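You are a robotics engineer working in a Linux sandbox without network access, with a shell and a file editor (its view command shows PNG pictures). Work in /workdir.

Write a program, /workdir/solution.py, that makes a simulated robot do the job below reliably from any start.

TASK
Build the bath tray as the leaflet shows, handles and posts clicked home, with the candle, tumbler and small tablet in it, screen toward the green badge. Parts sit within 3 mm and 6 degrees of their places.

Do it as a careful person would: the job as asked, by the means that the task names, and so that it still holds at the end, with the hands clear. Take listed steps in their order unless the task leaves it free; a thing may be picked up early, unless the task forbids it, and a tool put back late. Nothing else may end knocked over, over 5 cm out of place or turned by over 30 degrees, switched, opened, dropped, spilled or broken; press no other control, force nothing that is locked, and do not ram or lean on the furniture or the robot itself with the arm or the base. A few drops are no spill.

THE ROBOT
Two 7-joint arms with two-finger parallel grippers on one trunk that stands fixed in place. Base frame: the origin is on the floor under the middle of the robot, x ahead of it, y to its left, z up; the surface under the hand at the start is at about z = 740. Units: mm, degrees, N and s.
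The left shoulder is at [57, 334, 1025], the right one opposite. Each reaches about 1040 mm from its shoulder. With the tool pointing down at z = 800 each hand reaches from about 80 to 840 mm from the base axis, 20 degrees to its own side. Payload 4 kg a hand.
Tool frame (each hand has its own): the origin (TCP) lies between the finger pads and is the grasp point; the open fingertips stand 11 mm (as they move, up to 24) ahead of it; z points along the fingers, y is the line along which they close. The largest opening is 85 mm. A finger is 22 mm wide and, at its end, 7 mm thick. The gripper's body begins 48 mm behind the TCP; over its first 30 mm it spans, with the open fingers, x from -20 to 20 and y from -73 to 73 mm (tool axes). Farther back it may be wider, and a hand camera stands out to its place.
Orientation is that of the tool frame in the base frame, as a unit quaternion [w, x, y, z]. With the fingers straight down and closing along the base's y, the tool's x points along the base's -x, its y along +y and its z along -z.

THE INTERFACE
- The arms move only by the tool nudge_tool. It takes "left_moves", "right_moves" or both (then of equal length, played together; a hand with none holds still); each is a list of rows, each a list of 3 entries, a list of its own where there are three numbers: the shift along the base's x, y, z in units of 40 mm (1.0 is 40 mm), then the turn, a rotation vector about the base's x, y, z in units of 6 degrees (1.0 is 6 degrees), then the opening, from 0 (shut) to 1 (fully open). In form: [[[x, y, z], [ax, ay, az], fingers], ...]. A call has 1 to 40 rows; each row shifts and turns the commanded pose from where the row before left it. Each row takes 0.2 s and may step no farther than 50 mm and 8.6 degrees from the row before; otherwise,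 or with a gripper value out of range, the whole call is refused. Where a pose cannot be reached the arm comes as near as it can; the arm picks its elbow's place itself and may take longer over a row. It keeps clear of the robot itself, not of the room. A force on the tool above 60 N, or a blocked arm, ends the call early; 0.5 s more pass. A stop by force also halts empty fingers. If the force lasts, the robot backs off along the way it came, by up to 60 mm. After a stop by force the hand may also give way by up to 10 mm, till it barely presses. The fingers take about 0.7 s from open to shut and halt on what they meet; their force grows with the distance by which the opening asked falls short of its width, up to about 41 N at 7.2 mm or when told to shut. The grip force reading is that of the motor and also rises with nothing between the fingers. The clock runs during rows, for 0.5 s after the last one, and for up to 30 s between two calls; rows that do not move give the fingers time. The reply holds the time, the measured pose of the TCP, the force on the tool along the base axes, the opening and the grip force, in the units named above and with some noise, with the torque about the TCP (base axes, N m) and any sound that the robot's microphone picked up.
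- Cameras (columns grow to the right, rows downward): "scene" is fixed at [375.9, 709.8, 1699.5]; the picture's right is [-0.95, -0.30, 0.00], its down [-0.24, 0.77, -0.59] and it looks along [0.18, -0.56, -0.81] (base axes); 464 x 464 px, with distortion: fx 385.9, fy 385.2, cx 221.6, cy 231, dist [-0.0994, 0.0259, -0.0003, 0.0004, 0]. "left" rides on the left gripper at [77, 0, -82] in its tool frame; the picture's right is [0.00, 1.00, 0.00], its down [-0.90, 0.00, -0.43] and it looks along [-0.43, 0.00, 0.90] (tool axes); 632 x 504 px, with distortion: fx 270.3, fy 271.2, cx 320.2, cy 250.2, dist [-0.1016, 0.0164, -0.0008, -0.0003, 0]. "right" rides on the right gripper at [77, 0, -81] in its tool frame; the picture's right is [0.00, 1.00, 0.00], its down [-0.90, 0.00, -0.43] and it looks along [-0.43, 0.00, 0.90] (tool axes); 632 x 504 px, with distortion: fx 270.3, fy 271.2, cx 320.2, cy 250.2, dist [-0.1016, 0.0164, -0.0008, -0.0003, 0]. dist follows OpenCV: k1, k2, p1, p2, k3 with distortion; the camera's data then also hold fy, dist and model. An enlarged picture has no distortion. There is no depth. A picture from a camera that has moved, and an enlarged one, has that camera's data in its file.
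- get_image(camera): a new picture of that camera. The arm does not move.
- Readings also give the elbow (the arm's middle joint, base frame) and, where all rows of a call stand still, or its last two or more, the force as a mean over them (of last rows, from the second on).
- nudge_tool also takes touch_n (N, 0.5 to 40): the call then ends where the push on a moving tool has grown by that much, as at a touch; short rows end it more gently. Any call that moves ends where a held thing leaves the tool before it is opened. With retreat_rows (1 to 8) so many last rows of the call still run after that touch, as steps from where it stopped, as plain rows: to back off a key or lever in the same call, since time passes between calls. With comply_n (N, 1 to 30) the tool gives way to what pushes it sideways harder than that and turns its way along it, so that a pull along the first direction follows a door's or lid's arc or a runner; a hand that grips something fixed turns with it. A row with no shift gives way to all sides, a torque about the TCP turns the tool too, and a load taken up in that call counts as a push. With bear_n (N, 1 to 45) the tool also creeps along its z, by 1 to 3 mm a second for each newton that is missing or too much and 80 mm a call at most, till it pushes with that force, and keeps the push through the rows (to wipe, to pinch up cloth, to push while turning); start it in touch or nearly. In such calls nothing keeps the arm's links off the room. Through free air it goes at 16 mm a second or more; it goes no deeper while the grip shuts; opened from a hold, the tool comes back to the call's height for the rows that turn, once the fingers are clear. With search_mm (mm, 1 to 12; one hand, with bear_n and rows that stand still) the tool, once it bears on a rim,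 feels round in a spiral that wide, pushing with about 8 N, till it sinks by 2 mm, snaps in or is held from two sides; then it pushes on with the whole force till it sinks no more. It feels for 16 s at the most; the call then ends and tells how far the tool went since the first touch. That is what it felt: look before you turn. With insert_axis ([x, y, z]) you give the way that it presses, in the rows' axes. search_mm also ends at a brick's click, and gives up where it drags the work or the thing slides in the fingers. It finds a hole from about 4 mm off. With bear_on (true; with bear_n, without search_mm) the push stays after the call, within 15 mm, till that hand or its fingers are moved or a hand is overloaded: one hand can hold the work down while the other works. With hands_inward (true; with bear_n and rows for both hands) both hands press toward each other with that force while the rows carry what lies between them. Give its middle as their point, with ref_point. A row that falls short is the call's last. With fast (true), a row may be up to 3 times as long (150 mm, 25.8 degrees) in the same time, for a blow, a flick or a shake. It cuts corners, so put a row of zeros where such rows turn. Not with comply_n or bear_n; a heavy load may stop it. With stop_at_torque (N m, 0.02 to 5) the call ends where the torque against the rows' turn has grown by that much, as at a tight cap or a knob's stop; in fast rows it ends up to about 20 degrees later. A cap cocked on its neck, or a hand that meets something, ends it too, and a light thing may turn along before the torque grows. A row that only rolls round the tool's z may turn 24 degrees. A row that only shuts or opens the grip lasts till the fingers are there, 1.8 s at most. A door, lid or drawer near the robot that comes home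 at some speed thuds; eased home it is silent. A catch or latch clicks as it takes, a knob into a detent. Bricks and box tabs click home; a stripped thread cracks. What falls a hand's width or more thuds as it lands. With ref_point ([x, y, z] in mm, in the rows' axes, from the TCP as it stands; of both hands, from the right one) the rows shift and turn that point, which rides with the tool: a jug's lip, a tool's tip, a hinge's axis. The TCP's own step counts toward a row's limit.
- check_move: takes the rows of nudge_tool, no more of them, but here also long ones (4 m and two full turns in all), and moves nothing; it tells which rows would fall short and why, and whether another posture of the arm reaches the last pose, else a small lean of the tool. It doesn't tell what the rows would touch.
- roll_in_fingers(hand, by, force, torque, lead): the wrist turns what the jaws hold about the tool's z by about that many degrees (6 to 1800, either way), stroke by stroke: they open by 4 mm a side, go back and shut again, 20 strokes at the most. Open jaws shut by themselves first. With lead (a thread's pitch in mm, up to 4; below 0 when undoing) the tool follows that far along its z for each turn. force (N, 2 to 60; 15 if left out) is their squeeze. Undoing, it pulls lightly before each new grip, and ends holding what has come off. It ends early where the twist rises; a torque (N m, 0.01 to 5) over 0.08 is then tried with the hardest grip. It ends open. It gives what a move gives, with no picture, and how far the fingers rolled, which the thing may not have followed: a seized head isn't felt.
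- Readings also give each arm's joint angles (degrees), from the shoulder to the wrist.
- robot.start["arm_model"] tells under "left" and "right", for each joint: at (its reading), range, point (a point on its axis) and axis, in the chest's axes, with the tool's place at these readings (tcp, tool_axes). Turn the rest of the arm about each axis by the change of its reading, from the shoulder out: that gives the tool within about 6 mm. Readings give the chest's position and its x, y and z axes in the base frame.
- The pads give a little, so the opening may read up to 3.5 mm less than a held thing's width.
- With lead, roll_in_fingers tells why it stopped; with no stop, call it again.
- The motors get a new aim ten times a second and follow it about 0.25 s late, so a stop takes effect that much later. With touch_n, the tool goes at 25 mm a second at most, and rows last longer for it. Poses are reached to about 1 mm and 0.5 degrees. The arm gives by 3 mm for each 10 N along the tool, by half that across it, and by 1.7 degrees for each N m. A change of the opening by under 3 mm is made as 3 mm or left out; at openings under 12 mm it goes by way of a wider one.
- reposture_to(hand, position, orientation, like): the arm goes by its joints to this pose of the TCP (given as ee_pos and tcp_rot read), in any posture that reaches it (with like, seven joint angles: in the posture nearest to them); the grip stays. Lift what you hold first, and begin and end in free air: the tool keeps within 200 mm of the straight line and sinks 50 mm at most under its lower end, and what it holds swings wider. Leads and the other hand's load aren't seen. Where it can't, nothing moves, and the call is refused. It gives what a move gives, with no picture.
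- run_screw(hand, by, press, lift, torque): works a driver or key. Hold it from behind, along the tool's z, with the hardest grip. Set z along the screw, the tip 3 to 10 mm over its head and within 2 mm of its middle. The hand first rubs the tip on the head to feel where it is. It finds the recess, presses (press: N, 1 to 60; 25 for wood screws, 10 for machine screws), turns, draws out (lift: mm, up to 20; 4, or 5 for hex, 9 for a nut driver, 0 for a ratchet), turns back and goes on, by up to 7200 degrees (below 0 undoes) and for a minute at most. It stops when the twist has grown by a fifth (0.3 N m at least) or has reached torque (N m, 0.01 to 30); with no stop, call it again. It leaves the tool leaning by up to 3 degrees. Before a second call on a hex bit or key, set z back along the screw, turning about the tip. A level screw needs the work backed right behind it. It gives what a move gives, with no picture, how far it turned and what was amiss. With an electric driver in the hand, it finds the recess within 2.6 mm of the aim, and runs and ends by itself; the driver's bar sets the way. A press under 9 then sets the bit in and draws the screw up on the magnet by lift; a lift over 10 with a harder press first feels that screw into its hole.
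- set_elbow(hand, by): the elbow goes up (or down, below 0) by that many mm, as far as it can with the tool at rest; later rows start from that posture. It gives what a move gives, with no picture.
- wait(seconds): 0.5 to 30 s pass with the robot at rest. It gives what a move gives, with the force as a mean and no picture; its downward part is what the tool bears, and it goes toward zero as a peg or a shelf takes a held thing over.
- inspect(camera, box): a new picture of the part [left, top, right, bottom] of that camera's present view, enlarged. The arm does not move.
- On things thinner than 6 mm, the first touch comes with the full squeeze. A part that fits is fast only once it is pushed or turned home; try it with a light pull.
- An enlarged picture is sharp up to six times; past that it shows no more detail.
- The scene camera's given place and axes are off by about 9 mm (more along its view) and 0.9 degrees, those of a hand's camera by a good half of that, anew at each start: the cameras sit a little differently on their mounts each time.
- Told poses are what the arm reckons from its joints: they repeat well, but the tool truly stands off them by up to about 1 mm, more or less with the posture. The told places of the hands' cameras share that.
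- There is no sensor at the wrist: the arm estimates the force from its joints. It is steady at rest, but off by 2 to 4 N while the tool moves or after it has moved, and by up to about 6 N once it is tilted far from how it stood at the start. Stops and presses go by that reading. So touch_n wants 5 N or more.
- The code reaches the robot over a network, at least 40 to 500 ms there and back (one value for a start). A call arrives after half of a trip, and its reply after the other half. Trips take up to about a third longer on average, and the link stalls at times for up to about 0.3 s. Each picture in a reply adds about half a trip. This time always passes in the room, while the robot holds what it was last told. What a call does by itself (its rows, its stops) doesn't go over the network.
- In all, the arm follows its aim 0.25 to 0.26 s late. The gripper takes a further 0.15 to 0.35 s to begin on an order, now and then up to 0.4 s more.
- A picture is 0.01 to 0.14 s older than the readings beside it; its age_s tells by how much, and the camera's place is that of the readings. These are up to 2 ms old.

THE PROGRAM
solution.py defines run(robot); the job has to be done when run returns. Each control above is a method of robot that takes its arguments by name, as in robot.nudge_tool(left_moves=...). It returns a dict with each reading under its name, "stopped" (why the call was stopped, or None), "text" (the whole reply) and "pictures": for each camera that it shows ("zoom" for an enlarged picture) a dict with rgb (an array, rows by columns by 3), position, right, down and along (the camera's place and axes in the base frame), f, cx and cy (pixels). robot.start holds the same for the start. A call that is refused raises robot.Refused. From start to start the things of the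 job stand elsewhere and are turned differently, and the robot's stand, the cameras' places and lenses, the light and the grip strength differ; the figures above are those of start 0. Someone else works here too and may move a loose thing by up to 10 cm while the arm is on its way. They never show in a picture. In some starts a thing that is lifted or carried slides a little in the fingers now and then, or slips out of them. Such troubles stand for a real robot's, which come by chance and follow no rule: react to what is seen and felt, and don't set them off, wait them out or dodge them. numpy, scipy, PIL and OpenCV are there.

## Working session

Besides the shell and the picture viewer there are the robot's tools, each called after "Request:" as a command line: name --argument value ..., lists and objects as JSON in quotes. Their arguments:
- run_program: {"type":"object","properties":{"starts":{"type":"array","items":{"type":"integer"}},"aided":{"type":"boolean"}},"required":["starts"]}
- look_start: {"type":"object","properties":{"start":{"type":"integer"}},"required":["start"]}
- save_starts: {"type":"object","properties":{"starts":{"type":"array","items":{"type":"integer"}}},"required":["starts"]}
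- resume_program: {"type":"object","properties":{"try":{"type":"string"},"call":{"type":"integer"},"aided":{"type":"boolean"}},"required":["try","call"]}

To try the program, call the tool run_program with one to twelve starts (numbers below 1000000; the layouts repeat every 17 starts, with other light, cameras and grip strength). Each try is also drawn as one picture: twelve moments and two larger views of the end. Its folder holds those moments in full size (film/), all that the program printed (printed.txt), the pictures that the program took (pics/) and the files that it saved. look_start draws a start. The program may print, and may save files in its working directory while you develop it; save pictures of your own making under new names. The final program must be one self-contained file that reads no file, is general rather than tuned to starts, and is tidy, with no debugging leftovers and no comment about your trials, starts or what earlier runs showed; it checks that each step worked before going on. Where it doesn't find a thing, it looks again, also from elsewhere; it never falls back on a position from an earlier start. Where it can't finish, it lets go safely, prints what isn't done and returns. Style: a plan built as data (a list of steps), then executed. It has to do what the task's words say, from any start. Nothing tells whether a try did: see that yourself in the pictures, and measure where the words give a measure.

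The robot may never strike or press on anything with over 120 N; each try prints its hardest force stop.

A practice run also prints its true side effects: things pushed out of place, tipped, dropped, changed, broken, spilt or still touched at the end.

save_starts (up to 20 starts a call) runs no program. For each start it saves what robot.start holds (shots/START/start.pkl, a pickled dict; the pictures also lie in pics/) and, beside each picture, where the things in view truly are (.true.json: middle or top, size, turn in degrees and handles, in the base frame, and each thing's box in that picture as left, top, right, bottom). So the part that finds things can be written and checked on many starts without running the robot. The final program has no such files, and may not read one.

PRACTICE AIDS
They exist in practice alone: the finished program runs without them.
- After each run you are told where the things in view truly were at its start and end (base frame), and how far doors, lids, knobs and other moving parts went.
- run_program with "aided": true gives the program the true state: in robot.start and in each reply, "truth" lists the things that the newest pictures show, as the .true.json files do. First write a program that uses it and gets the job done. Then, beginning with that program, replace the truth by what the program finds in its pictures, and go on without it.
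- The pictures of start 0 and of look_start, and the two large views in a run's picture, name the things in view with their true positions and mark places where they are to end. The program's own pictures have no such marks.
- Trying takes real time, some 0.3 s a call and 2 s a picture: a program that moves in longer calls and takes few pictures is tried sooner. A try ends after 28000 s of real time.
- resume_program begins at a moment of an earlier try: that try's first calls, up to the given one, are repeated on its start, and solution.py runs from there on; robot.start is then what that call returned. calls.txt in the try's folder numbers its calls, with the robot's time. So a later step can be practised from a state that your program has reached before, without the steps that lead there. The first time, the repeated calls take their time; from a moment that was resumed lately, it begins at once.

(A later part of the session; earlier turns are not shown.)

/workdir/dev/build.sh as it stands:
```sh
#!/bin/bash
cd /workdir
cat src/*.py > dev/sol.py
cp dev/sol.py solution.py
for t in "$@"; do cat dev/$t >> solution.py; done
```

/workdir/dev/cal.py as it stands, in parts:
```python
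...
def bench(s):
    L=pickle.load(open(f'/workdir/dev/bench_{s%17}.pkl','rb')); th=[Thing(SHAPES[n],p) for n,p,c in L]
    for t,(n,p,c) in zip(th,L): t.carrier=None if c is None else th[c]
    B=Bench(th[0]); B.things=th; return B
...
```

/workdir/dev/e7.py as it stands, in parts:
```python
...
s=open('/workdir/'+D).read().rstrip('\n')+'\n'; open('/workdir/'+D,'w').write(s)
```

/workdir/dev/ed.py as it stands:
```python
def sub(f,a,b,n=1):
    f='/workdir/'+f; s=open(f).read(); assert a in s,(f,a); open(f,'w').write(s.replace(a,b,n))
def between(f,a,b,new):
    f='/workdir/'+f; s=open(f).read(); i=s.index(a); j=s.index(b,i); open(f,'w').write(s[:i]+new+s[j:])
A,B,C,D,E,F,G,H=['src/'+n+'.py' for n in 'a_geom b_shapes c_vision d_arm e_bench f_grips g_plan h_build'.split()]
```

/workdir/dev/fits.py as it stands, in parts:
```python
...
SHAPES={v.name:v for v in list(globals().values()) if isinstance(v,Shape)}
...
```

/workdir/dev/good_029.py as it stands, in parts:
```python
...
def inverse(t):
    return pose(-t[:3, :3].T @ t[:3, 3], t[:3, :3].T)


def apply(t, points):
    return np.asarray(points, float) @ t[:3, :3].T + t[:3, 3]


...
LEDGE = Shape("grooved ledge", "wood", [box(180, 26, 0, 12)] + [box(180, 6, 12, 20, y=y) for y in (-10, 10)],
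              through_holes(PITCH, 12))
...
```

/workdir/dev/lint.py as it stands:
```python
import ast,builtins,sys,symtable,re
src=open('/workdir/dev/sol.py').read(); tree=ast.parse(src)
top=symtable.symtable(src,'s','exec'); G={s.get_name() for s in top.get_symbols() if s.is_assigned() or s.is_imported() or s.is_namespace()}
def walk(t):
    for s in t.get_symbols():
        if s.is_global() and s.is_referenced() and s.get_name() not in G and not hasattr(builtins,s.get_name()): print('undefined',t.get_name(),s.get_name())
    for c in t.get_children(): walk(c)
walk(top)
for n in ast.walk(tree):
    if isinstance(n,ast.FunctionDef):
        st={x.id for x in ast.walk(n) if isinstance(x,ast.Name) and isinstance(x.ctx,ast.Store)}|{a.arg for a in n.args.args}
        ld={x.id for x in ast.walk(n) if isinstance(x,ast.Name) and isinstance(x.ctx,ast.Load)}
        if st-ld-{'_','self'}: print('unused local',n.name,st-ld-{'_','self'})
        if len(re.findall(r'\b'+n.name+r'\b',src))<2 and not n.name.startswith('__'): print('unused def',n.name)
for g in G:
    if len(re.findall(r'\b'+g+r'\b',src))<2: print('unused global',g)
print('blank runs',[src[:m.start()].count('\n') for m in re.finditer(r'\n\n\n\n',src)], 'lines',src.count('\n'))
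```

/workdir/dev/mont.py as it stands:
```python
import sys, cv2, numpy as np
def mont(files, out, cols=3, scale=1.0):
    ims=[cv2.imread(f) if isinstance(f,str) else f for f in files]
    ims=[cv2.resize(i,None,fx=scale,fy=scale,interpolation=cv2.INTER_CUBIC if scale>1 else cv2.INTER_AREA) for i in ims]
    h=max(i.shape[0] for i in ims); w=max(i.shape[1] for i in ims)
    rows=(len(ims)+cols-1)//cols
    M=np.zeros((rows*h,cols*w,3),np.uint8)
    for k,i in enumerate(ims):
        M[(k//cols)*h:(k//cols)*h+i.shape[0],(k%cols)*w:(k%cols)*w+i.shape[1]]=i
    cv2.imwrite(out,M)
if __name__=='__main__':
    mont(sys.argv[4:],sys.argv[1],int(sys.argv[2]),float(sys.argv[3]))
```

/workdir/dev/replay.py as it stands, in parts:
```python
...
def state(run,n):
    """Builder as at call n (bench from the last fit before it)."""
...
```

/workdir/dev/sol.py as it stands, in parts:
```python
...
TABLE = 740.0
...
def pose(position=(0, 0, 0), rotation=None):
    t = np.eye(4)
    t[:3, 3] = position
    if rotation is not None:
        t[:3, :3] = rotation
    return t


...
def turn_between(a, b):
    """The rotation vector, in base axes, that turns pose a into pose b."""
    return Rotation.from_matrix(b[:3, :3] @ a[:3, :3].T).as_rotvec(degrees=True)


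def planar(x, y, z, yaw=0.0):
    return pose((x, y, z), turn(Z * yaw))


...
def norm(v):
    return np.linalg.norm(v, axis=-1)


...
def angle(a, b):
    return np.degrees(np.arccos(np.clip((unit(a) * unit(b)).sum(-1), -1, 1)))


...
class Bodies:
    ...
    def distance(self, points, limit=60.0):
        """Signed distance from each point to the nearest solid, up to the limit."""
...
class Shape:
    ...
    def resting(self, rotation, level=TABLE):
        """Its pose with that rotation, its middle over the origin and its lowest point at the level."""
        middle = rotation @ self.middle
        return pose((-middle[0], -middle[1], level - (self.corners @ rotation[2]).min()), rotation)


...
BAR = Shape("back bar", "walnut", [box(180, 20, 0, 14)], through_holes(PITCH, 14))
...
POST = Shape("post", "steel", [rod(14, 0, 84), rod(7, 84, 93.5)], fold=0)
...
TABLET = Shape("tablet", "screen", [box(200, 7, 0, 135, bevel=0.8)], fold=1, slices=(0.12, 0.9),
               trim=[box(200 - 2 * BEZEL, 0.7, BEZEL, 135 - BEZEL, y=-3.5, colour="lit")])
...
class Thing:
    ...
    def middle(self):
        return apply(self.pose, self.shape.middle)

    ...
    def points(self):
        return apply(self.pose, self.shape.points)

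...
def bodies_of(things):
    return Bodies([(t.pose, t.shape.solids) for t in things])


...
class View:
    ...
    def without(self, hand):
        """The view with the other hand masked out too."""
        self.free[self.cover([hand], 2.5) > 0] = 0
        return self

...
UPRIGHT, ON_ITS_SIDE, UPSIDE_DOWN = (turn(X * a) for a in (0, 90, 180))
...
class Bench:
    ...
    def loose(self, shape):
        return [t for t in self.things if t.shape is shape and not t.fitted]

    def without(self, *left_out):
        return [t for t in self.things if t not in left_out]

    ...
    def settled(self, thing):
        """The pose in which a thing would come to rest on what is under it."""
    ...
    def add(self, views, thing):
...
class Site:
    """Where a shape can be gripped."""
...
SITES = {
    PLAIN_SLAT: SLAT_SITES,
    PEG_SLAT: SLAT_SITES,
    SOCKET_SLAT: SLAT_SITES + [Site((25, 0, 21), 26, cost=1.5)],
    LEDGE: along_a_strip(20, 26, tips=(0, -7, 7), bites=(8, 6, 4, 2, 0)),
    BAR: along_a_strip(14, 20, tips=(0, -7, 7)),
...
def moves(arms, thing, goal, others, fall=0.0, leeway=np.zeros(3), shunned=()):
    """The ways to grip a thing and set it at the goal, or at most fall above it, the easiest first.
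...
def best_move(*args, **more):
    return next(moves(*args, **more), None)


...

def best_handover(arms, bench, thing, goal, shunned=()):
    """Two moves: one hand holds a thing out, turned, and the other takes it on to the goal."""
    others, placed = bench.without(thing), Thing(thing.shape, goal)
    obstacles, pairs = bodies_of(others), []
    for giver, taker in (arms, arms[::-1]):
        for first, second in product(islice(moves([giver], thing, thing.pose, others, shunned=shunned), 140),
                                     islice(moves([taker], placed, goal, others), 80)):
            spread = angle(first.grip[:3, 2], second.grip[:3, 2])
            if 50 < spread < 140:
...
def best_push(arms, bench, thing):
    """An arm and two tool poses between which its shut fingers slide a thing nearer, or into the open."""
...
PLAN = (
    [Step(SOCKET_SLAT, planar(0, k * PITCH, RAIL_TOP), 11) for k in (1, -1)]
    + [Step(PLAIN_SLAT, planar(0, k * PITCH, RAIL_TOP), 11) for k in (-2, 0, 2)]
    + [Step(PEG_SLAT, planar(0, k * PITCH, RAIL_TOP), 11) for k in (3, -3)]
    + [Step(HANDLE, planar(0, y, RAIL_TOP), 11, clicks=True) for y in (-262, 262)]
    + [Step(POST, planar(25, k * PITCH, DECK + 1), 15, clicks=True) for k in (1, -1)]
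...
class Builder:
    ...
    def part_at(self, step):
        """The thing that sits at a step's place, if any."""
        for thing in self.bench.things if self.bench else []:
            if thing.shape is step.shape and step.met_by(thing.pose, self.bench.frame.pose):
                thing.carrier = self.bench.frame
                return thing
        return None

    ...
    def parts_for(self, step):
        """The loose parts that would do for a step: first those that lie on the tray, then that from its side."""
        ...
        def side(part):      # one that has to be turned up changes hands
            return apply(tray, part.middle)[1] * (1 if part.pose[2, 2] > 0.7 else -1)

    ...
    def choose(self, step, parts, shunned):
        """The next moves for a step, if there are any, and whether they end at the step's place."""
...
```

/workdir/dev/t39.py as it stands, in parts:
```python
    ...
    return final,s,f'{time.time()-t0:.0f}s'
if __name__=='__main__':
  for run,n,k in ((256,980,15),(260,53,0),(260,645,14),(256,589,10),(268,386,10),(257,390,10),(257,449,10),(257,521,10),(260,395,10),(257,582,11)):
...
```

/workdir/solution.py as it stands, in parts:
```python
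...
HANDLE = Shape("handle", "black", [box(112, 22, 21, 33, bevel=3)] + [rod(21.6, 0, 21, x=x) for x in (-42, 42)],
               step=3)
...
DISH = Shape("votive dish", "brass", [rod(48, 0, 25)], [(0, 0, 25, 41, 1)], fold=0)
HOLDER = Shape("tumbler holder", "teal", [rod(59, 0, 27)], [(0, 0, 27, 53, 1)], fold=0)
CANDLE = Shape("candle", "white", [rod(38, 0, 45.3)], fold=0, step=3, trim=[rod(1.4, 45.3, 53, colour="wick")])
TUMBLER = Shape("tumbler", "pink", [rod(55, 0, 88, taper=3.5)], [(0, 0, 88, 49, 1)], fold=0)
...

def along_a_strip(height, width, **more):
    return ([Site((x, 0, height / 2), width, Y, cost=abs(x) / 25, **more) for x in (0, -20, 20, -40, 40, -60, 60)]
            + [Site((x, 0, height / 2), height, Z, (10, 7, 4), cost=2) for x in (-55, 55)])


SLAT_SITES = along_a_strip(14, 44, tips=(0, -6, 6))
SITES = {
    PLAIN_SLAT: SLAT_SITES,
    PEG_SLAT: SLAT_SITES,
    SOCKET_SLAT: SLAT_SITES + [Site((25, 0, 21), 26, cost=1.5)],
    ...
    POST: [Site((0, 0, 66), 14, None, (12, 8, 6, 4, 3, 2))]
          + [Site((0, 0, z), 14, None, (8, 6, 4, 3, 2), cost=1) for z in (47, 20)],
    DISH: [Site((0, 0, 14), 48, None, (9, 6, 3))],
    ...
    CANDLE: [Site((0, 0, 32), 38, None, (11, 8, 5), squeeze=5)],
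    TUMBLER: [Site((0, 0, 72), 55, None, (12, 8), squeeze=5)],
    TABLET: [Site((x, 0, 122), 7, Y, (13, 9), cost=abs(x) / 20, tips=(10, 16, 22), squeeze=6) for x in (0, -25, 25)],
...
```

View /workdir/dev/m.png

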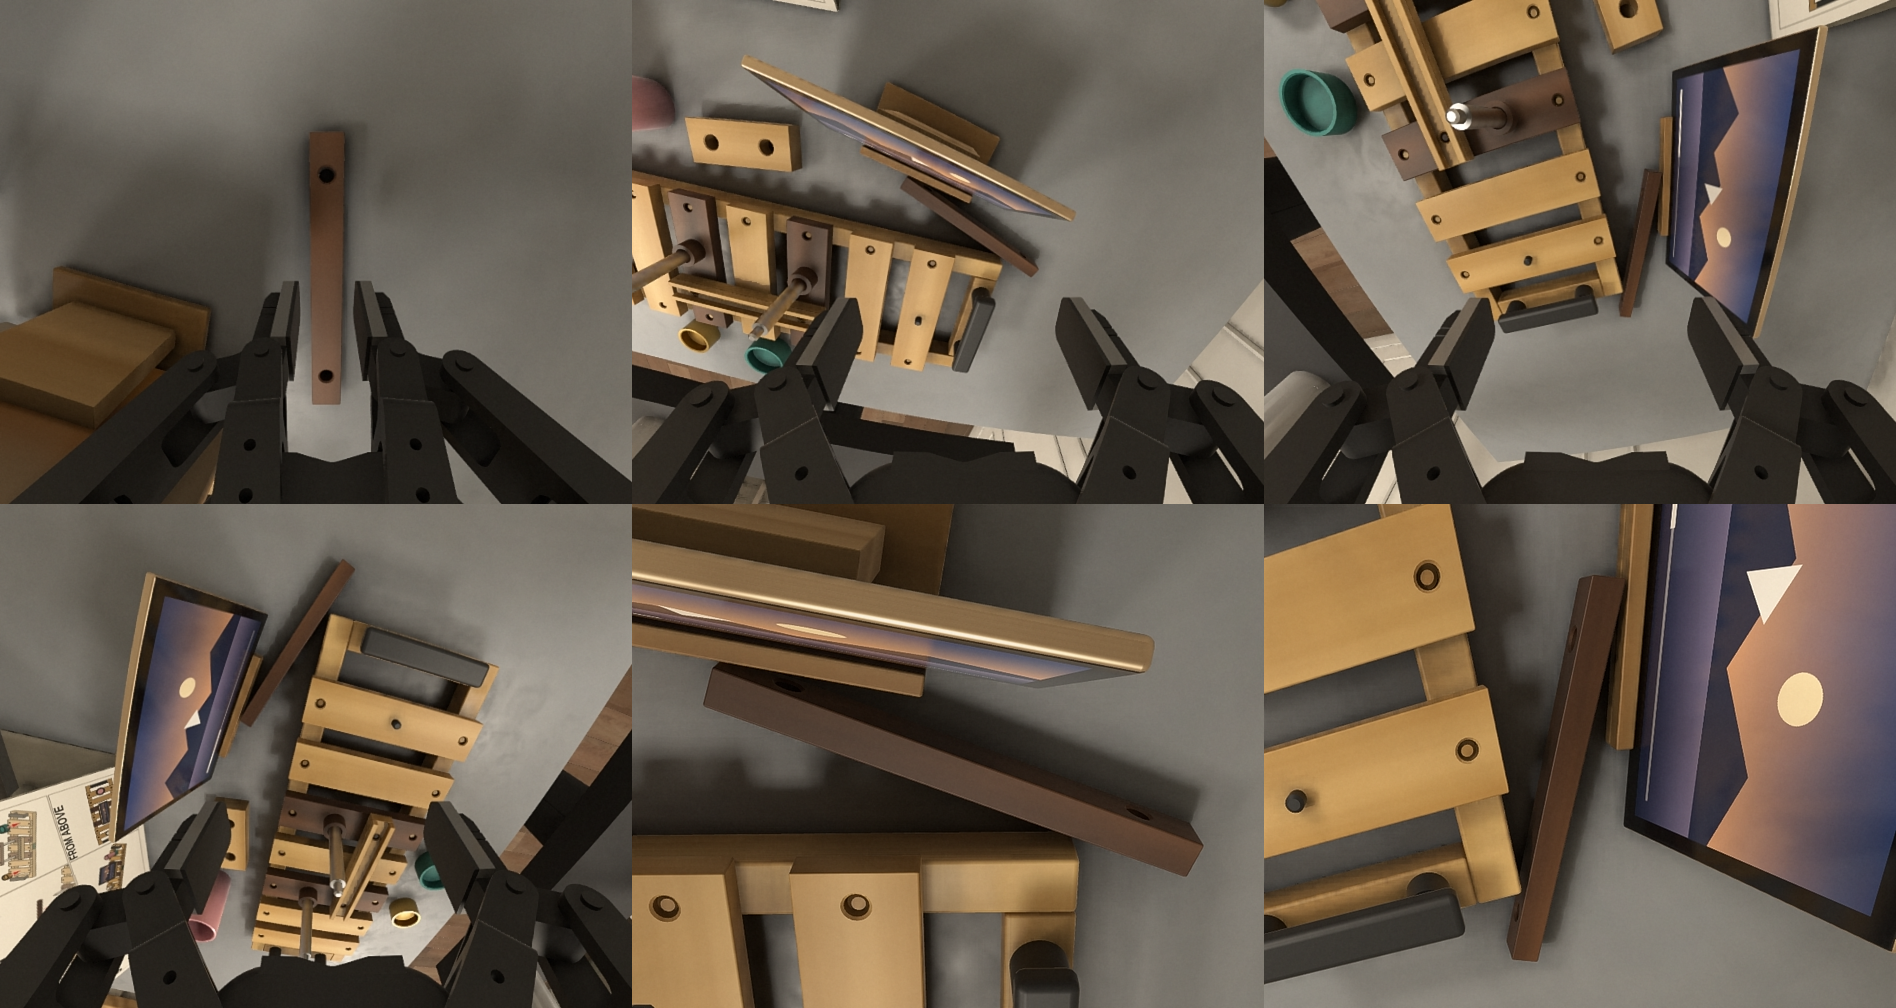

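```bash
cd /workdir/dev && cat fits.py | head -50; grep -n "PICK\|ATTEMPT" ../runs/025_start314/log.txt | cut -c1-140 | tail -16; sed -n '/^BEZEL/,/^def fingertip/p' sol.py
```

```text
import sys,pickle,glob,os; sys.path.insert(0,'/workdir/dev')
from sol import *; import sol
from mont import mont
SHAPES={v.name:v for v in list(globals().values()) if isinstance(v,Shape)}
def entries(run):
    d=glob.glob(f'/workdir/runs/{run}')[0]; f=open(d+'/fits.pkl','rb'); out=[]
    while True:
        try: e=pickle.load(f); e['dir']=d; out.append(e)
        except EOFError: return out
def records(d):
    f=open(d+'/rec.pkl','rb')
    while True:
        try: yield pickle.load(f)
        except EOFError: return
_idx={}
def picfile(d,call):
    if d not in _idx:
        calls=[k for k,x in enumerate(records(d)) if x[0] in('get_image','inspect')]
        files=sorted(f for f in glob.glob(d+'/pics/*.png') if not os.path.basename(f).startswith('000'))
        files.sort(key=lambda f:int(os.path.basename(f).split('_')[0]))
        assert len(calls)==len(files),(len(calls),len(files)); _idx[d]=dict(zip(calls,files))
    return _idx[d][call]
def getviews(e,anchored=True):
    out=[]
    for p in e['views']:
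        c=Camera.__new__(Camera); vars(c).update(p['cam'])
        v=View(dict(p['pic'],rgb=cv2.imread(picfile(e['dir'],p['call']))[:,:,::-1]),c,p['width'],p['tool'])
        if anchored: v.tool=p['now']
        for t,w in p['hands']: v.without((t,hand_solids(w)+WRIST))
        out.append(v)
    return out
def getthings(e):
    th=[Thing(SHAPES[n],p) for n,p,c in e['others']]
    for t,(n,p,c) in zip(th,e['others']): t.carrier=None if c is None else th[c]
    me=None
    if 'thing' in e: me=th[e['index']] if e['index'] is not None else Thing(SHAPES[e['thing'][0]],e['thing'][1])
    return me,th
def getbench(e):
    th=getthings(e)[1]; B=Bench(th[0]); B.things=th
    B.outline=cv2.convexHull(np.array([(370,-450),(370,500),(780,500),(780,-450)],np.float32)); return B
def draw(view,things,scale=1):
    im=cv2.resize(view.rgb[:,:,::-1].astype(np.uint8),None,fx=scale,fy=scale,interpolation=cv2.INTER_CUBIC); eye=view.eye[:3,3]
    for t in things:
        at,out,ol=t.shape.seen_edges(apply(inverse(t.pose),eye)); at=apply(t.pose,at); k=view.shows(at)
        for (x,y),o in zip(((view.project(at[k])[0]+.5)*scale-.5).round().astype(int),ol[k]): im[y:y+2,x:x+2]=(0,0,255) if o else (0,255,0)
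    return im
def crop(v,things,p,r=75,size=300):
    u,d=v.project(np.array(p,float)); h=max(8,int(r*v.matrix[0,0]/d)); sc=max(1,int(np.ceil(size/2/h)))
    im=draw(v,things,sc); M=np.array([[1,0,-(u[0]-h)*sc],[0,1,-(u[1]-h)*sc]],float)*size/(2*h*sc)
    return cv2.warpAffine(im,M,(size,size))
354:[324 530] ATTEMPT post (right)
355:[324 530] PICK left post at [721.0, 27.0, 794.0] site (0, 0, 66) tilt 15 tip 0 gap 10 cost 1.3 to [595.0, -29.0, 783.0]
394:[359 572] ATTEMPT grooved ledge (middle)
395:[359 572] PICK right grooved ledge at [651.0, -351.0, 750.0] site (0, 0, 10.0) tilt 0 tip 0 gap 10 cost 0.3 to [544.0, 37.0, 782.0]
425:[385 609] ATTEMPT back bar (middle)
426:[385 609] PICK right back bar at [811.0, -274.0, 747.0] site (0, 0, 7.0) tilt 8 tip 0 gap 2.5 cost 1.7 to [596.0, 38.0, 868.0]
456:[412 642] ATTEMPT tumbler holder (right)
457:[412 642] PICK right tumbler holder at [413.0, 44.0, 754.0] site (0, 0, 15) tilt 0 tip 0 gap 10 cost 0.3 to [574.0, -161.0, 783.0]
485:[437 670] ATTEMPT votive dish (left)
486:[437 670] PICK left votive dish at [416.0, 155.0, 753.0] site (0, 0, 14) tilt 15 tip 0 gap 10 cost 1.2 to [569.0, 235.0, 783.0]
513:[460 700] ATTEMPT candle (left)
514:[460 700] PICK left candle at [777.0, 350.0, 763.0] site (0, 0, 32) tilt 0 tip 0 gap 10 cost 1.3 to [567.0, 234.0, 795.0]
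541:[484 729] ATTEMPT tumbler (right)
542:[484 729] PICK left tumbler at [732.0, 168.0, 784.0] site (0, 0, 72) tilt 15 tip 0 gap 10 cost 1.2 to [571.0, -162.0, 795.0]
570:[509 759] ATTEMPT tablet (middle)
571:[509 759] PICK right tablet at [755.0, -128.0, 813.0] site (0, 0, 122) tilt 7 tip 22 gap 10 cost 2.2 to [543.0, 37.0, 795.0]
BEZEL = 8.0         # around the tablet's screen
SLAT = box(176, 44, 0, 14)

FRAME = Shape("frame", "wood",
              [box(22, 550, 0, RAIL_TOP, x=x, bevel=1) for x in (-75, 75)]
              + [box(128, 26, 0, RAIL_TOP, y=y, bevel=1) for y in (-262, 262)]
              + [rod(7, RAIL_TOP, 38, x, PITCH * k, colour="peg") for x in (-75, 75) for k in range(-3, 4)]
              + [rod(7, RAIL_TOP, 38, x, y, colour="steel") for x in (-42, 42) for y in (-262, 262)], step=6)
PLAIN_SLAT = Shape("plain slat", "wood", [SLAT], through_holes(75, 14), mark=((0, 0, 19), False))
PEG_SLAT = Shape("peg slat", "wood", [SLAT, rod(7.6, 14, 22.5, colour="black")], through_holes(75, 14),
                 mark=((0, 0, 19), True))
SOCKET_SLAT = Shape("socket slat", "walnut", [SLAT, rod(26, 14, 30, x=25, colour="peg"),
                                              rod(7, 14, 22.5, x=-25, colour="peg")],
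                    through_holes(75, 14) + [(25, 0, 30, 16.5, 1)], fold=1, mark=((25, 0, 30), True))
LEDGE = Shape("grooved ledge", "wood", [box(180, 26, 0, 12)] + [box(180, 6, 12, 20, y=y) for y in (-10, 10)],
              through_holes(PITCH, 12))
BAR = Shape("back bar", "walnut", [box(180, 20, 0, 14)], through_holes(PITCH, 14))
HANDLE = Shape("handle", "black", [box(112, 22, 21, 33, bevel=3)] + [rod(21.6, 0, 21, x=x) for x in (-42, 42)],
               step=3)
POST = Shape("post", "steel", [rod(14, 0, 84), rod(7, 84, 93.5)], fold=0)
DISH = Shape("votive dish", "brass", [rod(48, 0, 25)], [(0, 0, 25, 41, 1)], fold=0)
HOLDER = Shape("tumbler holder", "teal", [rod(59, 0, 27)], [(0, 0, 27, 53, 1)], fold=0)
CANDLE = Shape("candle", "white", [rod(38, 0, 45.3)], fold=0, step=3, trim=[rod(1.4, 45.3, 53, colour="wick")])
TUMBLER = Shape("tumbler", "pink", [rod(55, 0, 88, taper=3.5)], [(0, 0, 88, 49, 1)], fold=0)
TABLET = Shape("tablet", "screen", [box(200, 7, 0, 135, bevel=0.8)], fold=1, slices=(0.12, 0.9),
               trim=[box(200 - 2 * BEZEL, 0.7, BEZEL, 135 - BEZEL, y=-3.5, colour="lit")])
STAND = Shape("tablet stand", "wood", [box(126, 8, 0, 17, y=-10), box(126, 80, 0, 8, y=26), box(126, 30, 0, 70, y=40)],
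              fold=1)
LEAFLET = Shape("leaflet", "white", [box(432, 3, 0, 340)], fold=1, step=10, slices=(0.02,))
BLOCK = Shape("post block", "wood", [box(110, 42, 0, 22, bevel=1)], [(x, 0, 22, 17, 1) for x in (-30, 30)])


def fingertip(width):
```

```bash
cd /workdir/dev && cat > t53.py <<'EOF'
from replay import *
import time
U,me=state('025_start314',385); B=U.bench
bar=B.loose(BAR)[0]; step=[s for s in PLAN if s.shape is BAR][0]
bar.pose=planar(686,-196,0,-111)@BAR.resting(ON_ITS_SIDE)
print(bar.middle, bodies_of(B.without(bar)).distance(bar.points).min())
def show(tag):
    t=time.time(); ms=list(islice(moves(U.arms,bar,bar.pose,B.without(bar)),200))
    print(tag,len(ms),sorted({(m.arm.side[0],m.site.point[0],int(round(angle((bar.pose@m.grip)[:3,2],-Z))),m.gap) for m in ms})[:30])
    legs,final=U.choose(step,[bar],[]); print('  legs',[(m.arm.side,m.site.point,m.goal[:3,3].round()) for m in legs],final,round(time.time()-t,1))
show('now')
SITES[BAR]=SITES[BAR]+[Site((x,0,7),14,Z,(10,7,4),cost=3) for x in (-80,-70,-30,-15,0,15,30,70,80)]
show('more')
EOF
python t53.py
```

```text
[ 686. -196.  750.] 0.19829536955014504
now 0 []
  legs [] False 1.5
more 14 [('r', 70, 8, 4), ('r', 70, 15, 10), ('r', 70, 22, 10), ('r', 80, 0, 10), ('r', 80, 8, 10), ('r', 80, 15, 10), ('r', 80, 22, 10)]
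  legs [('right', (80, 0, 7), array([521.,  -5., 872.])), ('left', (0, 0, 7.0), array([596.,  38., 868.]))] True 3.4
```

```bash
cd /workdir/dev && cat > t54.py <<'EOF'
# random drop poses along the carry way: is there a grip / a plan?
from replay import *
import re,time
def cases(run,per,seed=0):
    rng=np.random.default_rng(seed); log=open(f'/workdir/runs/{run}/log.txt').read(); done=set()
    for n,name in re.findall(r'\[(\d+) \d+\] ATTEMPT (.*)\n\[\d+ \d+\] PICK',log):
        step=[s for s in PLAN if str(s)==name.strip()][0]
        if step in done or step.shape is TABLET: continue
        done.add(step); U,me=state(run,int(n)); B=U.bench
        for s in PLAN[:PLAN.index(step)]: U.part_at(s)
        U.clicked=list(PLAN[:PLAN.index(step)])
        if not B.loose(step.shape): continue
        th=U.parts_for(step)[0]; org=th.middle; goal=(B.frame.pose@step.place)[:3,3]; th.carrier=None
        k=0
        for _ in range(200):
            p=org+(goal-org)*rng.uniform(0,0.8)+rng.normal(0,30,3)
            rest=[UPRIGHT,ON_ITS_SIDE,UPSIDE_DOWN][rng.choice(3,p=(0,1,0) if th.shape is POST else (.7,0,.3) if 'slat' in th.shape.name else (.3,.5,.2))]
            B.things=B.without(th); th.pose=planar(p[0],p[1],0,rng.uniform(0,360))@th.shape.resting(rest); flat=th.pose; th.pose=B.settled(th)
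            ok=norm(turn_between(flat,th.pose))<(25 if th.shape.fold else 3) and bodies_of(B.things).distance(th.points).min()>-2 and th.points[:,2].min()<TABLE+46
            B.things.append(th)
            if ok:
                yield U,step,th; k+=1
                if k>=per: break
def verdict(U,step,th):
    B=U.bench
    legs,final=U.choose(step,[th],[])
    if legs: return 'direct' if final and len(legs)==1 else 'handover' if final else 'relay'
    g='g' if best_move(U.arms,th,th.pose,B.without(th)) else ''
    try: best_push(U.arms,B,th); return 'push'+g
    except Trouble: return 'NONE'+g
if __name__=='__main__':
    for run in sys.argv[1:]:
        for k,(U,step,th) in enumerate(cases(run,3)):
            t=time.time(); v=verdict(U,step,th)
            print(run,k,th.shape.name.replace(' ','_'),v,th.middle.round().astype(int).tolist(),'tilt',round(angle(th.pose[:3,2],Z)),'t',round(time.time()-t,1),flush=True)
EOF
(timeout 1500 python t54.py 025_start314 023_start300 023_start304 024_start308 > o1.txt 2>&1 &) ; timeout 1500 python t54.py 025_start312 023_start301 024_start307 025_start316 > o2.txt 2>&1; sleep 20; cat o1.txt o2.txt | awk '{c[$3" "$4]++} END{for(k in c) print k,c[k]}' | sort | awk '{a[$1]=a[$1]" "$2":"$3} END{for(k in a) print k,a[k]}'
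```

```text
tumbler  NONE:2 direct:15 handover:4
back_bar  NONE:1 direct:7 handover:9 push:1
votive_dish  direct:13 handover:7 push:1
plain_slat  direct:53 handover:19
tumbler_holder  direct:17 handover:4
grooved_ledge  direct:3 handover:21
peg_slat  direct:21 handover:27
candle  direct:14 handover:4 relay:3
handle  direct:9 handover:38 relay:1
socket_slat  direct:7 handover:17
```

```bash
cd /workdir/dev && sleep 30; pgrep -f t54.py; wc -l o1.txt o2.txt; grep -h "NONE\|push\|Error" o1.txt o2.txt; grep -c post o1.txt; grep -n -A2 "ATTEMPT post" ../runs/025_start314/log.txt | cut -c1-120
```

```text
  168 o1.txt
  165 o2.txt
  333 total
025_start314 28 back_bar push [850, -265, 747] tilt 180 t 1.5
025_start314 39 tumbler NONE [634, 19, 809] tilt 88 t 36.3
023_start304 34 votive_dish push [431, 245, 764] tilt 90 t 24.0
024_start308 28 back_bar NONE [813, -197, 747] tilt 0 t 1.7
024_start308 29 back_bar push [771, -204, 747] tilt 180 t 1.8
023_start301 27 back_bar NONE [771, -75, 750] tilt 90 t 2.2
023_start301 41 tumbler NONE [670, 268, 784] tilt 180 t 16.4
0
312:[288 487] ATTEMPT post (left)
313-[288 487] PICK left post at [712.0, 86.0, 794.0] site (0, 0, 66) tilt 0 tip 0 gap 10 cost 0.8 to [594.0, 103.0, 785.
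314-[289 490]   . l nud 11  [711.4, 86.6, 876.8] F [-1.0, 0.0, 1.0] w 34.0  
--
354:[324 530] ATTEMPT post (right)
355-[324 530] PICK left post at [721.0, 27.0, 794.0] site (0, 0, 66) tilt 15 tip 0 gap 10 cost 1.3 to [595.0, -29.0, 783
356-[325 532]   . l nud 8  [704.0, 33.3, 873.0] F [-1.0, 0.0, 2.0] w 34.0  
```

```bash
cd /workdir/dev && cat > e17.py <<'EOF'
from ed import *
between(F,'def along_a_strip','SLAT_SITES =','''def along_a_strip(height, width, **more):
    """Sites by a strip's edges and by its faces; those at its very ends are the last resort."""
    by_edges = [Site((x, 0, height / 2), width, Y, cost=abs(x) / 25 + 5 * (abs(x) > 60), **more)
                for x in (0, -20, 20, -40, 40, -60, 60, -77, 77)]
    return by_edges + [Site((x, 0, height / 2), height, Z, (10, 7, 4), cost=2 + abs(abs(x) - 55) / 8)
                       for x in (0, -28, 28, -55, 55, -77, 77)]


''')
sub(F,'''          + [Site((0, 0, z), 14, None, (8, 6, 4, 3, 2), cost=1) for z in (47, 20)],''','''          + [Site((0, 0, z), 14, None, (8, 6, 4, 3, 2), cost=cost) for z, cost in ((47, 1), (20, 1), (8, 4), (78, 4))],''')
sub(F,'''    TUMBLER: [Site((0, 0, 72), 55, None, (12, 8), squeeze=5)],''','''    TUMBLER: [Site((0, 0, 72), 55, None, (12, 8), squeeze=5), Site((0, 0, 20), 51, None, (12, 8), cost=4, squeeze=5)],''')
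EOF
python e17.py && cd .. && dev/build.sh && awk 'length>120' solution.py; cd dev && cat > t55.py <<'EOF'
# nominal choices old vs new sites
from replay import *
import re,time,good_029 as old
OLD={SHAPES[k.name]:[Site(s.point,s.width,s.across,s.bites,s.cost,s.tips,s.squeeze) for s in v] for k,v in old.SITES.items()}; NEW=dict(SITES)
for run in sys.argv[1:]:
    log=open(f'/workdir/runs/{run}/log.txt').read(); diff=[]; T=[0,0]
    for n,name in re.findall(r'\[(\d+) \d+\] ATTEMPT (.*)\n\[\d+ \d+\] PICK',log):
        step=[s for s in PLAN if str(s)==name.strip()][0]
        if step.shape in (HANDLE,DISH,HOLDER,CANDLE,TABLET) or step is PLAN[0]: continue
        U,me=state(run,int(n)); B=U.bench
        for s in PLAN[:PLAN.index(step)]: U.part_at(s)
        U.clicked=list(PLAN[:PLAN.index(step)])
        if not B.loose(step.shape): continue
        res=[]
        for k,S in enumerate((OLD,NEW)):
            SITES.update(S); t=time.time(); legs,final=U.choose(step,U.parts_for(step),[]); T[k]+=time.time()-t
            res.append([(m.arm.side,m.site.point,m.site.width,round(m.cost,2)) for m in legs])
        if res[0]!=res[1]: diff.append((name,res))
    print(run,np.round(T,1),diff,flush=True)
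EOF
(timeout 550 python t55.py 023_start30{0,1,2} 024_start30{6,7,8} 025_start31{2,3,4} > o1.txt 2>&1 &) ; timeout 550 python t55.py 023_start30{3,4,5} 024_start3{09,10,11} 025_start31{5,6} > o2.txt 2>&1; sleep 20; cat o1.txt o2.txt
```

```text
023_start300 [0.9 1.1] []
023_start301 [0.5 0.8] []
023_start302 [0.5 0.8] []
024_start306 [0.5 0.7] []
024_start307 [0.5 0.7] []
024_start308 [0.6 0.8] []
025_start312 [0.5 0.8] []
025_start313 [0.6 0.8] []
025_start314 [0.5 0.8] []
023_start303 [0.8 1.1] []
023_start304 [0.5 0.8] []
023_start305 [0.5 0.8] []
024_start309 [0.5 0.7] []
024_start310 [0.5 0.8] []
024_start311 [0.5 0.8] []
025_start315 [0.7 0.9] []
025_start316 [0.5 0.8] []
```

```bash
cd /workdir/dev && python - <<'EOF'
s=open('t54.py').read()
s=s.replace("def cases(run,per,seed=0):","def cases(run,per,seed=0,only=None):").replace("if step in done or step.shape is TABLET: continue","if step in done or step.shape is TABLET or (only and step.shape not in only): continue")
s=s.replace("(25 if th.shape.fold else 3)","(25 if th.shape.fold else 8)").replace("        if not B.loose(step.shape): continue\n","        if not B.loose(step.shape): print('none loose',step); continue\n")
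open('t54.py','w').write(s)
EOF
cat > t56.py <<'EOF'
from t54 import *
import good_029 as old
OLD={SHAPES[k.name]:[Site(s.point,s.width,s.across,s.bites,s.cost,s.tips,s.squeeze) for s in v] for k,v in old.SITES.items()}; NEW=dict(SITES)
for run in sys.argv[1:]:
    for k,(U,step,th) in enumerate(cases(run,8,1,(BAR,POST,LEDGE))):
        SITES.update(OLD); a=b=verdict(U,step,th)
        if a[:4] in ('NONE','push'): SITES.update(NEW); b=verdict(U,step,th)
        print(run,k,th.shape.name.replace(' ','_'),a+'>'+b,th.middle.round().astype(int).tolist(),'tray',apply(inverse(U.bench.frame.pose),th.middle).round().astype(int).tolist(),'tilt',round(angle(th.pose[:3,2],Z)),flush=True)
EOF
(timeout 540 python t56.py 025_start314 023_start300 023_start304 024_start308 > o1.txt 2>&1 &) ; timeout 540 python t56.py 025_start312 023_start301 024_start307 025_start316 > o2.txt 2>&1; sleep 25; cat o1.txt o2.txt | awk '{c[$3" "$4]++} END{for(k in c) print k,c[k]}' | sort | awk '{a[$1]=a[$1]" "$2":"$3} END{for(k in a) print k,a[k]}'; grep -h ">NONE" o1.txt o2.txt
```

```text
back_bar  NONE>NONE:2 NONE>handover:1 direct>direct:16 handover>handover:30 push>handover:2 push>push:5
grooved_ledge  direct>direct:18 handover>handover:46
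post  direct>direct:2 handover>handover:2 relay>relay:1
025_start314 10 back_bar NONE>NONE [800, -286, 750] tray [224, -327, 9] tilt 90
024_start308 15 back_bar NONE>NONE [663, -46, 750] tray [98, -72, 10] tilt 90
```

```bash
cd /workdir/dev && python - <<'EOF'
s=open('t54.py').read()
s=s.replace("ok=norm(turn_between(flat,th.pose))<(25 if th.shape.fold else 8)","ok=(norm(turn_between(flat,th.pose))<25 if th.shape.fold else angle(flat[:3,2],th.pose[:3,2])<5)")
open('t54.py','w').write(s)
EOF
sed -i 's/cases(run,8,1,(BAR,POST,LEDGE))/cases(run,4,1,(POST,))/' t56.py
(timeout 540 python t56.py 025_start314 023_start300 023_start304 024_start308 > o1.txt 2>&1 &) ; timeout 540 python t56.py 025_start312 023_start301 024_start307 025_start316 > o2.txt 2>&1; sleep 25; cat o1.txt o2.txt | awk '{c[$3" "$4]++} END{for(k in c) print k,c[k]}' | sort | awk '{a[$1]=a[$1]" "$2":"$3} END{for(k in a) print k,a[k]}'; grep -h ">NONE\|>push" o1.txt o2.txt
```

```text
post  NONE>NONE:1 direct>direct:31 handover>handover:27 push>handover:1 push>push:1 relay>relay:3
023_start301 5 post NONE>NONE [676, 63, 747] tray [132, -68, 7] tilt 90
023_start301 7 post push>push [655, 185, 747] tray [113, 53, 7] tilt 90
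```

```bash
cd /workdir && dev/build.sh && python dev/lint.py; awk 'length>120' solution.py; grep -n "build\|why" dev/t_log.py | head; dev/build.sh t_log.py; pgrep -f t56.py
```

```text
unused local glide {'x', 'y'}
unused def run
unused global run
blank runs [] lines 2138
```

Request:
run_program --starts '[331,332,333,334,335,336]'

```text
start 331: the program ran to its end; ended at 887 s after 599 calls; force stops 0; side effects: none; picture: runs/030_start331/film.png
truly, at the start (base frame, mm): bath tray frame middle [569.0, 36.0, 759.0], turned -89.0 degrees; peg slat middle [480.0, 436.0, 751.0], turned -2.0 degrees; plain slat middle [475.0, -347.0, 747.0], turned -1.0 degrees; socket slat middle [564.0, 436.0, 755.0], turned -1.0 degrees; plain slat middle [391.0, 532.0, 747.0], turned 7.0 degrees; socket slat middle [547.0, -375.0, 755.0], turned 2.0 degrees; plain slat middle [634.0, 481.0, 747.0], turned 177.0 degrees; peg slat middle [373.0, -376.0, 751.0], turned 7.0 degrees; back bar middle [809.0, -274.0, 747.0], turned 4.0 degrees; grooved ledge middle [650.0, -351.0, 750.0], turned -82.0 degrees; votive dish middle [416.0, 155.0, 753.0], turned 30.0 degrees; tumbler holder middle [413.0, 44.0, 754.0], turned -9.0 degrees; votive candle middle [777.0, 350.0, 763.0], turned -65.0 degrees; tumbler middle [733.0, 168.0, 784.0], turned 47.0 degrees; small tablet middle [753.0, -129.0, 814.0], turned -100.0 degrees; tray handle middle [421.0, 271.0, 751.0], turned 8.0 degrees
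truly, at the end (base frame, mm): bath tray frame middle [570.0, 36.0, 759.0], turned -89.0 degrees; peg slat middle [568.0, 234.0, 779.0], turned -89.0 degrees; plain slat middle [571.0, -95.0, 775.0], turned 90.0 degrees; socket slat middle [569.0, 102.0, 783.0], turned -89.0 degrees; plain slat middle [569.0, 168.0, 775.0], turned -89.0 degrees; socket slat middle [570.0, -29.0, 783.0], turned -89.0 degrees; plain slat middle [570.0, 37.0, 775.0], turned 91.0 degrees; peg slat middle [572.0, -161.0, 779.0], turned 91.0 degrees; back bar middle [596.0, 37.0, 874.0], turned 90.0 degrees; grooved ledge middle [545.0, 36.0, 792.0], turned 91.0 degrees; votive dish middle [568.0, 234.0, 794.0], turned 45.0 degrees; tumbler holder middle [571.0, -161.0, 795.0], turned -39.0 degrees; votive candle middle [568.0, 235.0, 818.0], turned -4.0 degrees; tumbler middle [572.0, -161.0, 839.0], turned 17.0 degrees; small tablet middle [570.0, 37.0, 857.0], turned -90.0 degrees; tray handle middle [572.0, -226.0, 785.0], turned 90.0 degrees
Setback with the peg slat (right): things are no longer where they were.
The bath tray is built.

start 332: the program ran to its end; ended at 910 s after 566 calls; force stops 0; side effects: none; picture: runs/030_start332/film.png
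truly, at the start (base frame, mm): bath tray frame middle [559.0, -50.0, 759.0], turned -90.0 degrees; peg slat middle [464.0, 356.0, 751.0], turned -176.0 degrees; plain slat middle [476.0, -451.0, 747.0], turned -3.0 degrees; socket slat middle [728.0, 335.0, 755.0], turned -18.0 degrees; plain slat middle [384.0, 332.0, 747.0], turned 4.0 degrees; socket slat middle [591.0, -484.0, 755.0], turned 0.0 degrees; plain slat middle [591.0, 411.0, 747.0], turned 35.0 degrees; peg slat middle [398.0, -547.0, 751.0], turned -179.0 degrees; back bar middle [698.0, -499.0, 747.0], turned -62.0 degrees; grooved ledge middle [810.0, -294.0, 750.0], turned -94.0 degrees; votive dish middle [402.0, 12.0, 753.0], turned 105.0 degrees; tumbler holder middle [388.0, -100.0, 754.0], turned -138.0 degrees; votive candle middle [699.0, 86.0, 763.0], turned -130.0 degrees; tumbler middle [764.0, 181.0, 784.0], turned 48.0 degrees; small tablet middle [699.0, -227.0, 814.0], turned -86.0 degrees; tray handle middle [401.0, 133.0, 751.0], turned 178.0 degrees
truly, at the end (base frame, mm): bath tray frame middle [559.0, -50.0, 759.0], turned -90.0 degrees; peg slat middle [559.0, 148.0, 779.0], turned -90.0 degrees; plain slat middle [559.0, -181.0, 775.0], turned 90.0 degrees; socket slat middle [559.0, 17.0, 783.0], turned -90.0 degrees; plain slat middle [560.0, -50.0, 775.0], turned -90.0 degrees; socket slat middle [559.0, -115.0, 783.0], turned -90.0 degrees; plain slat middle [559.0, 82.0, 775.0], turned 90.0 degrees; peg slat middle [560.0, -247.0, 779.0], turned -90.0 degrees; back bar middle [585.0, -49.0, 874.0], turned 90.0 degrees; grooved ledge middle [535.0, -49.0, 792.0], turned 90.0 degrees; votive dish middle [559.0, 148.0, 794.0], turned 136.0 degrees; tumbler holder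 middle [560.0, -247.0, 795.0], turned -153.0 degrees; votive candle middle [560.0, 148.0, 818.0], turned -129.0 degrees; tumbler middle [559.0, -246.0, 839.0], turned 18.0 degrees; small tablet middle [560.0, -48.0, 857.0], turned -90.0 degrees; tray handle middle [560.0, -312.0, 785.0], turned 90.0 degrees
Setback with the socket slat (left): things are no longer where they were.
The bath tray is built.

start 333: the program ran to its end; ended at 998 s after 554 calls; force stops 0; side effects: none; picture: runs/030_start333/film.png
truly, at the start (base frame, mm): bath tray frame middle [555.0, -29.0, 759.0], turned -90.0 degrees; peg slat middle [447.0, 397.0, 751.0], turned 2.0 degrees; plain slat middle [469.0, -455.0, 747.0], turned 0.0 degrees; socket slat middle [557.0, 410.0, 755.0], turned -174.0 degrees; plain slat middle [370.0, 363.0, 747.0], turned -1.0 degrees; socket slat middle [539.0, -426.0, 755.0], turned -2.0 degrees; plain slat middle [650.0, 457.0, 747.0], turned -8.0 degrees; peg slat middle [354.0, -461.0, 751.0], turned -1.0 degrees; back bar middle [719.0, -471.0, 747.0], turned 33.0 degrees; grooved ledge middle [707.0, -376.0, 750.0], turned -1.0 degrees; votive dish middle [364.0, 29.0, 753.0], turned 117.0 degrees; tumbler holder middle [376.0, -77.0, 754.0], turned -147.0 degrees; votive candle middle [694.0, 288.0, 763.0], turned -18.0 degrees; tumbler middle [806.0, 124.0, 784.0], turned -176.0 degrees; small tablet middle [725.0, -225.0, 814.0], turned -98.0 degrees; tray handle middle [375.0, 208.0, 751.0], turned -50.0 degrees
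truly, at the end (base frame, mm): bath tray frame middle [555.0, -29.0, 759.0], turned -90.0 degrees; peg slat middle [556.0, 169.0, 779.0], turned -90.0 degrees; plain slat middle [555.0, -160.0, 775.0], turned 90.0 degrees; socket slat middle [555.0, 37.0, 783.0], turned -90.0 degrees; plain slat middle [555.0, -29.0, 775.0], turned -90.0 degrees; socket slat middle [555.0, -95.0, 783.0], turned -90.0 degrees; plain slat middle [555.0, 103.0, 775.0], turned -90.0 degrees; peg slat middle [555.0, -227.0, 779.0], turned 90.0 degrees; back bar middle [581.0, -29.0, 874.0], turned 90.0 degrees; grooved ledge middle [531.0, -29.0, 792.0], turned 90.0 degrees; votive dish middle [556.0, 169.0, 794.0], turned 147.0 degrees; tumbler holder middle [555.0, -226.0, 795.0], turned -176.0 degrees; votive candle middle [556.0, 168.0, 818.0], turned -34.0 degrees; tumbler middle [555.0, -227.0, 839.0], turned 154.0 degrees; small tablet middle [556.0, -30.0, 857.0], turned -90.0 degrees; tray handle middle [555.0, -291.0, 785.0], turned 90.0 degrees
The bath tray is built.

start 334: the program ran to its end; ended at 985 s after 576 calls; force stops 0; side effects: none; picture: runs/030_start334/film.png
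truly, at the start (base frame, mm): bath tray frame middle [495.0, 0.0, 759.0], turned -90.0 degrees; peg slat middle [406.0, 394.0, 751.0], turned 1.0 degrees; plain slat middle [419.0, -450.0, 747.0], turned -179.0 degrees; socket slat middle [488.0, 421.0, 755.0], turned -2.0 degrees; plain slat middle [337.0, 476.0, 747.0], turned -174.0 degrees; socket slat middle [529.0, -504.0, 755.0], turned -178.0 degrees; plain slat middle [586.0, 392.0, 747.0], turned 162.0 degrees; peg slat middle [320.0, -479.0, 751.0], turned 169.0 degrees; back bar middle [808.0, -208.0, 747.0], turned -8.0 degrees; grooved ledge middle [701.0, -515.0, 750.0], turned -70.0 degrees; votive dish middle [351.0, 61.0, 753.0], turned -149.0 degrees; tumbler holder middle [352.0, -22.0, 754.0], turned -96.0 degrees; votive candle middle [675.0, 255.0, 763.0], turned -151.0 degrees; tumbler middle [724.0, 54.0, 784.0], turned -68.0 degrees; small tablet middle [641.0, -157.0, 814.0], turned -86.0 degrees; tray handle middle [313.0, 270.0, 751.0], turned 177.0 degrees
truly, at the end (base frame, mm): bath tray frame middle [495.0, 0.0, 759.0], turned -90.0 degrees; peg slat middle [496.0, 198.0, 779.0], turned 90.0 degrees; plain slat middle [495.0, -132.0, 775.0], turned -90.0 degrees; socket slat middle [496.0, 66.0, 783.0], turned -90.0 degrees; plain slat middle [496.0, 131.0, 775.0], turned 90.0 degrees; socket slat middle [496.0, -66.0, 783.0], turned -90.0 degrees; plain slat middle [496.0, 0.0, 775.0], turned 90.0 degrees; peg slat middle [496.0, -198.0, 779.0], turned -90.0 degrees; back bar middle [522.0, 0.0, 874.0], turned 90.0 degrees; grooved ledge middle [470.0, -1.0, 792.0], turned 90.0 degrees; votive dish middle [496.0, 197.0, 794.0], turned -164.0 degrees; tumbler holder middle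 [496.0, -198.0, 795.0], turned -126.0 degrees; votive candle middle [496.0, 198.0, 818.0], turned -167.0 degrees; tumbler middle [496.0, -199.0, 839.0], turned -83.0 degrees; small tablet middle [496.0, 1.0, 857.0], turned -90.0 degrees; tray handle middle [495.0, -262.0, 785.0], turned 90.0 degrees
Setback with the peg slat (left): things are no longer where they were.
The bath tray is built.

start 335: the program ran to its end; ended at 906 s after 569 calls; force stops 0; side effects: none; picture: runs/030_start335/film.png
truly, at the start (base frame, mm): bath tray frame middle [543.0, 130.0, 759.0], turned -90.0 degrees; peg slat middle [461.0, 604.0, 751.0], turned 10.0 degrees; plain slat middle [481.0, -258.0, 747.0], turned 1.0 degrees; socket slat middle [588.0, 552.0, 755.0], turned -4.0 degrees; plain slat middle [362.0, 636.0, 747.0], turned 1.0 degrees; socket slat middle [556.0, -263.0, 755.0], turned 0.0 degrees; plain slat middle [717.0, 630.0, 747.0], turned 51.0 degrees; peg slat middle [397.0, -236.0, 751.0], turned -2.0 degrees; back bar middle [825.0, -213.0, 747.0], turned 153.0 degrees; grooved ledge middle [642.0, -296.0, 750.0], turned -87.0 degrees; votive dish middle [370.0, 197.0, 753.0], turned 54.0 degrees; tumbler holder middle [365.0, 84.0, 754.0], turned 46.0 degrees; votive candle middle [677.0, 286.0, 763.0], turned 111.0 degrees; tumbler middle [717.0, 415.0, 784.0], turned 115.0 degrees; small tablet middle [701.0, -31.0, 814.0], turned -93.0 degrees; tray handle middle [362.0, 359.0, 757.0], turned -16.0 degrees
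truly, at the end (base frame, mm): bath tray frame middle [543.0, 130.0, 759.0], turned -89.0 degrees; peg slat middle [541.0, 328.0, 779.0], turned -90.0 degrees; plain slat middle [544.0, -2.0, 775.0], turned -89.0 degrees; socket slat middle [542.0, 197.0, 783.0], turned -89.0 degrees; plain slat middle [542.0, 262.0, 775.0], turned -89.0 degrees; socket slat middle [544.0, 64.0, 783.0], turned -89.0 degrees; plain slat middle [543.0, 130.0, 775.0], turned 91.0 degrees; peg slat middle [545.0, -68.0, 779.0], turned -89.0 degrees; back bar middle [569.0, 131.0, 874.0], turned -89.0 degrees; grooved ledge middle [519.0, 131.0, 792.0], turned -89.0 degrees; votive dish middle [541.0, 327.0, 794.0], turned 84.0 degrees; tumbler holder middle [545.0, -67.0, 795.0], turned 16.0 degrees; votive candle middle [541.0, 328.0, 818.0], turned 111.0 degrees; tumbler middle [545.0, -68.0, 839.0], turned 71.0 degrees; small tablet middle [544.0, 129.0, 857.0], turned -89.0 degrees; tray handle middle [541.0, 392.0, 785.0], turned -89.0 degrees
The bath tray is built.

start 336: the program ran to its end; ended at 920 s after 575 calls; force stops 0; side effects: none; picture: runs/030_start336/film.png
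truly, at the start (base frame, mm): bath tray frame middle [562.0, -14.0, 759.0], turned -89.0 degrees; peg slat middle [628.0, 425.0, 751.0], turned -1.0 degrees; plain slat middle [477.0, -418.0, 747.0], turned -3.0 degrees; socket slat middle [529.0, 491.0, 755.0], turned -16.0 degrees; plain slat middle [375.0, 413.0, 747.0], turned -3.0 degrees; socket slat middle [551.0, -429.0, 755.0], turned -5.0 degrees; plain slat middle [733.0, 412.0, 747.0], turned -161.0 degrees; peg slat middle [376.0, -407.0, 751.0], turned 13.0 degrees; back bar middle [803.0, -358.0, 747.0], turned -99.0 degrees; grooved ledge middle [643.0, -421.0, 750.0], turned -81.0 degrees; votive dish middle [416.0, 83.0, 753.0], turned -12.0 degrees; tumbler holder middle [407.0, -38.0, 754.0], turned 78.0 degrees; votive candle middle [788.0, 109.0, 763.0], turned -12.0 degrees; tumbler middle [748.0, 252.0, 784.0], turned -177.0 degrees; small tablet middle [712.0, -159.0, 814.0], turned -102.0 degrees; tray handle middle [372.0, 186.0, 751.0], turned 162.0 degrees
truly, at the end (base frame, mm): bath tray frame middle [562.0, -14.0, 759.0], turned -89.0 degrees; peg slat middle [560.0, 184.0, 779.0], turned -89.0 degrees; plain slat middle [565.0, -145.0, 775.0], turned 91.0 degrees; socket slat middle [562.0, 52.0, 783.0], turned -89.0 degrees; plain slat middle [561.0, 118.0, 775.0], turned -89.0 degrees; socket slat middle [564.0, -80.0, 783.0], turned -89.0 degrees; plain slat middle [563.0, -14.0, 775.0], turned -89.0 degrees; peg slat middle [565.0, -211.0, 779.0], turned 91.0 degrees; back bar middle [589.0, -13.0, 874.0], turned -89.0 degrees; grooved ledge middle [538.0, -14.0, 792.0], turned 91.0 degrees; votive dish middle [560.0, 184.0, 794.0], turned 4.0 degrees; tumbler holder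 middle [566.0, -211.0, 795.0], turned 50.0 degrees; votive candle middle [559.0, 184.0, 818.0], turned -86.0 degrees; tumbler middle [566.0, -211.0, 839.0], turned 138.0 degrees; small tablet middle [563.0, -14.0, 856.0], turned -89.0 degrees; tray handle middle [567.0, -276.0, 785.0], turned 91.0 degrees
The bath tray is built.
```

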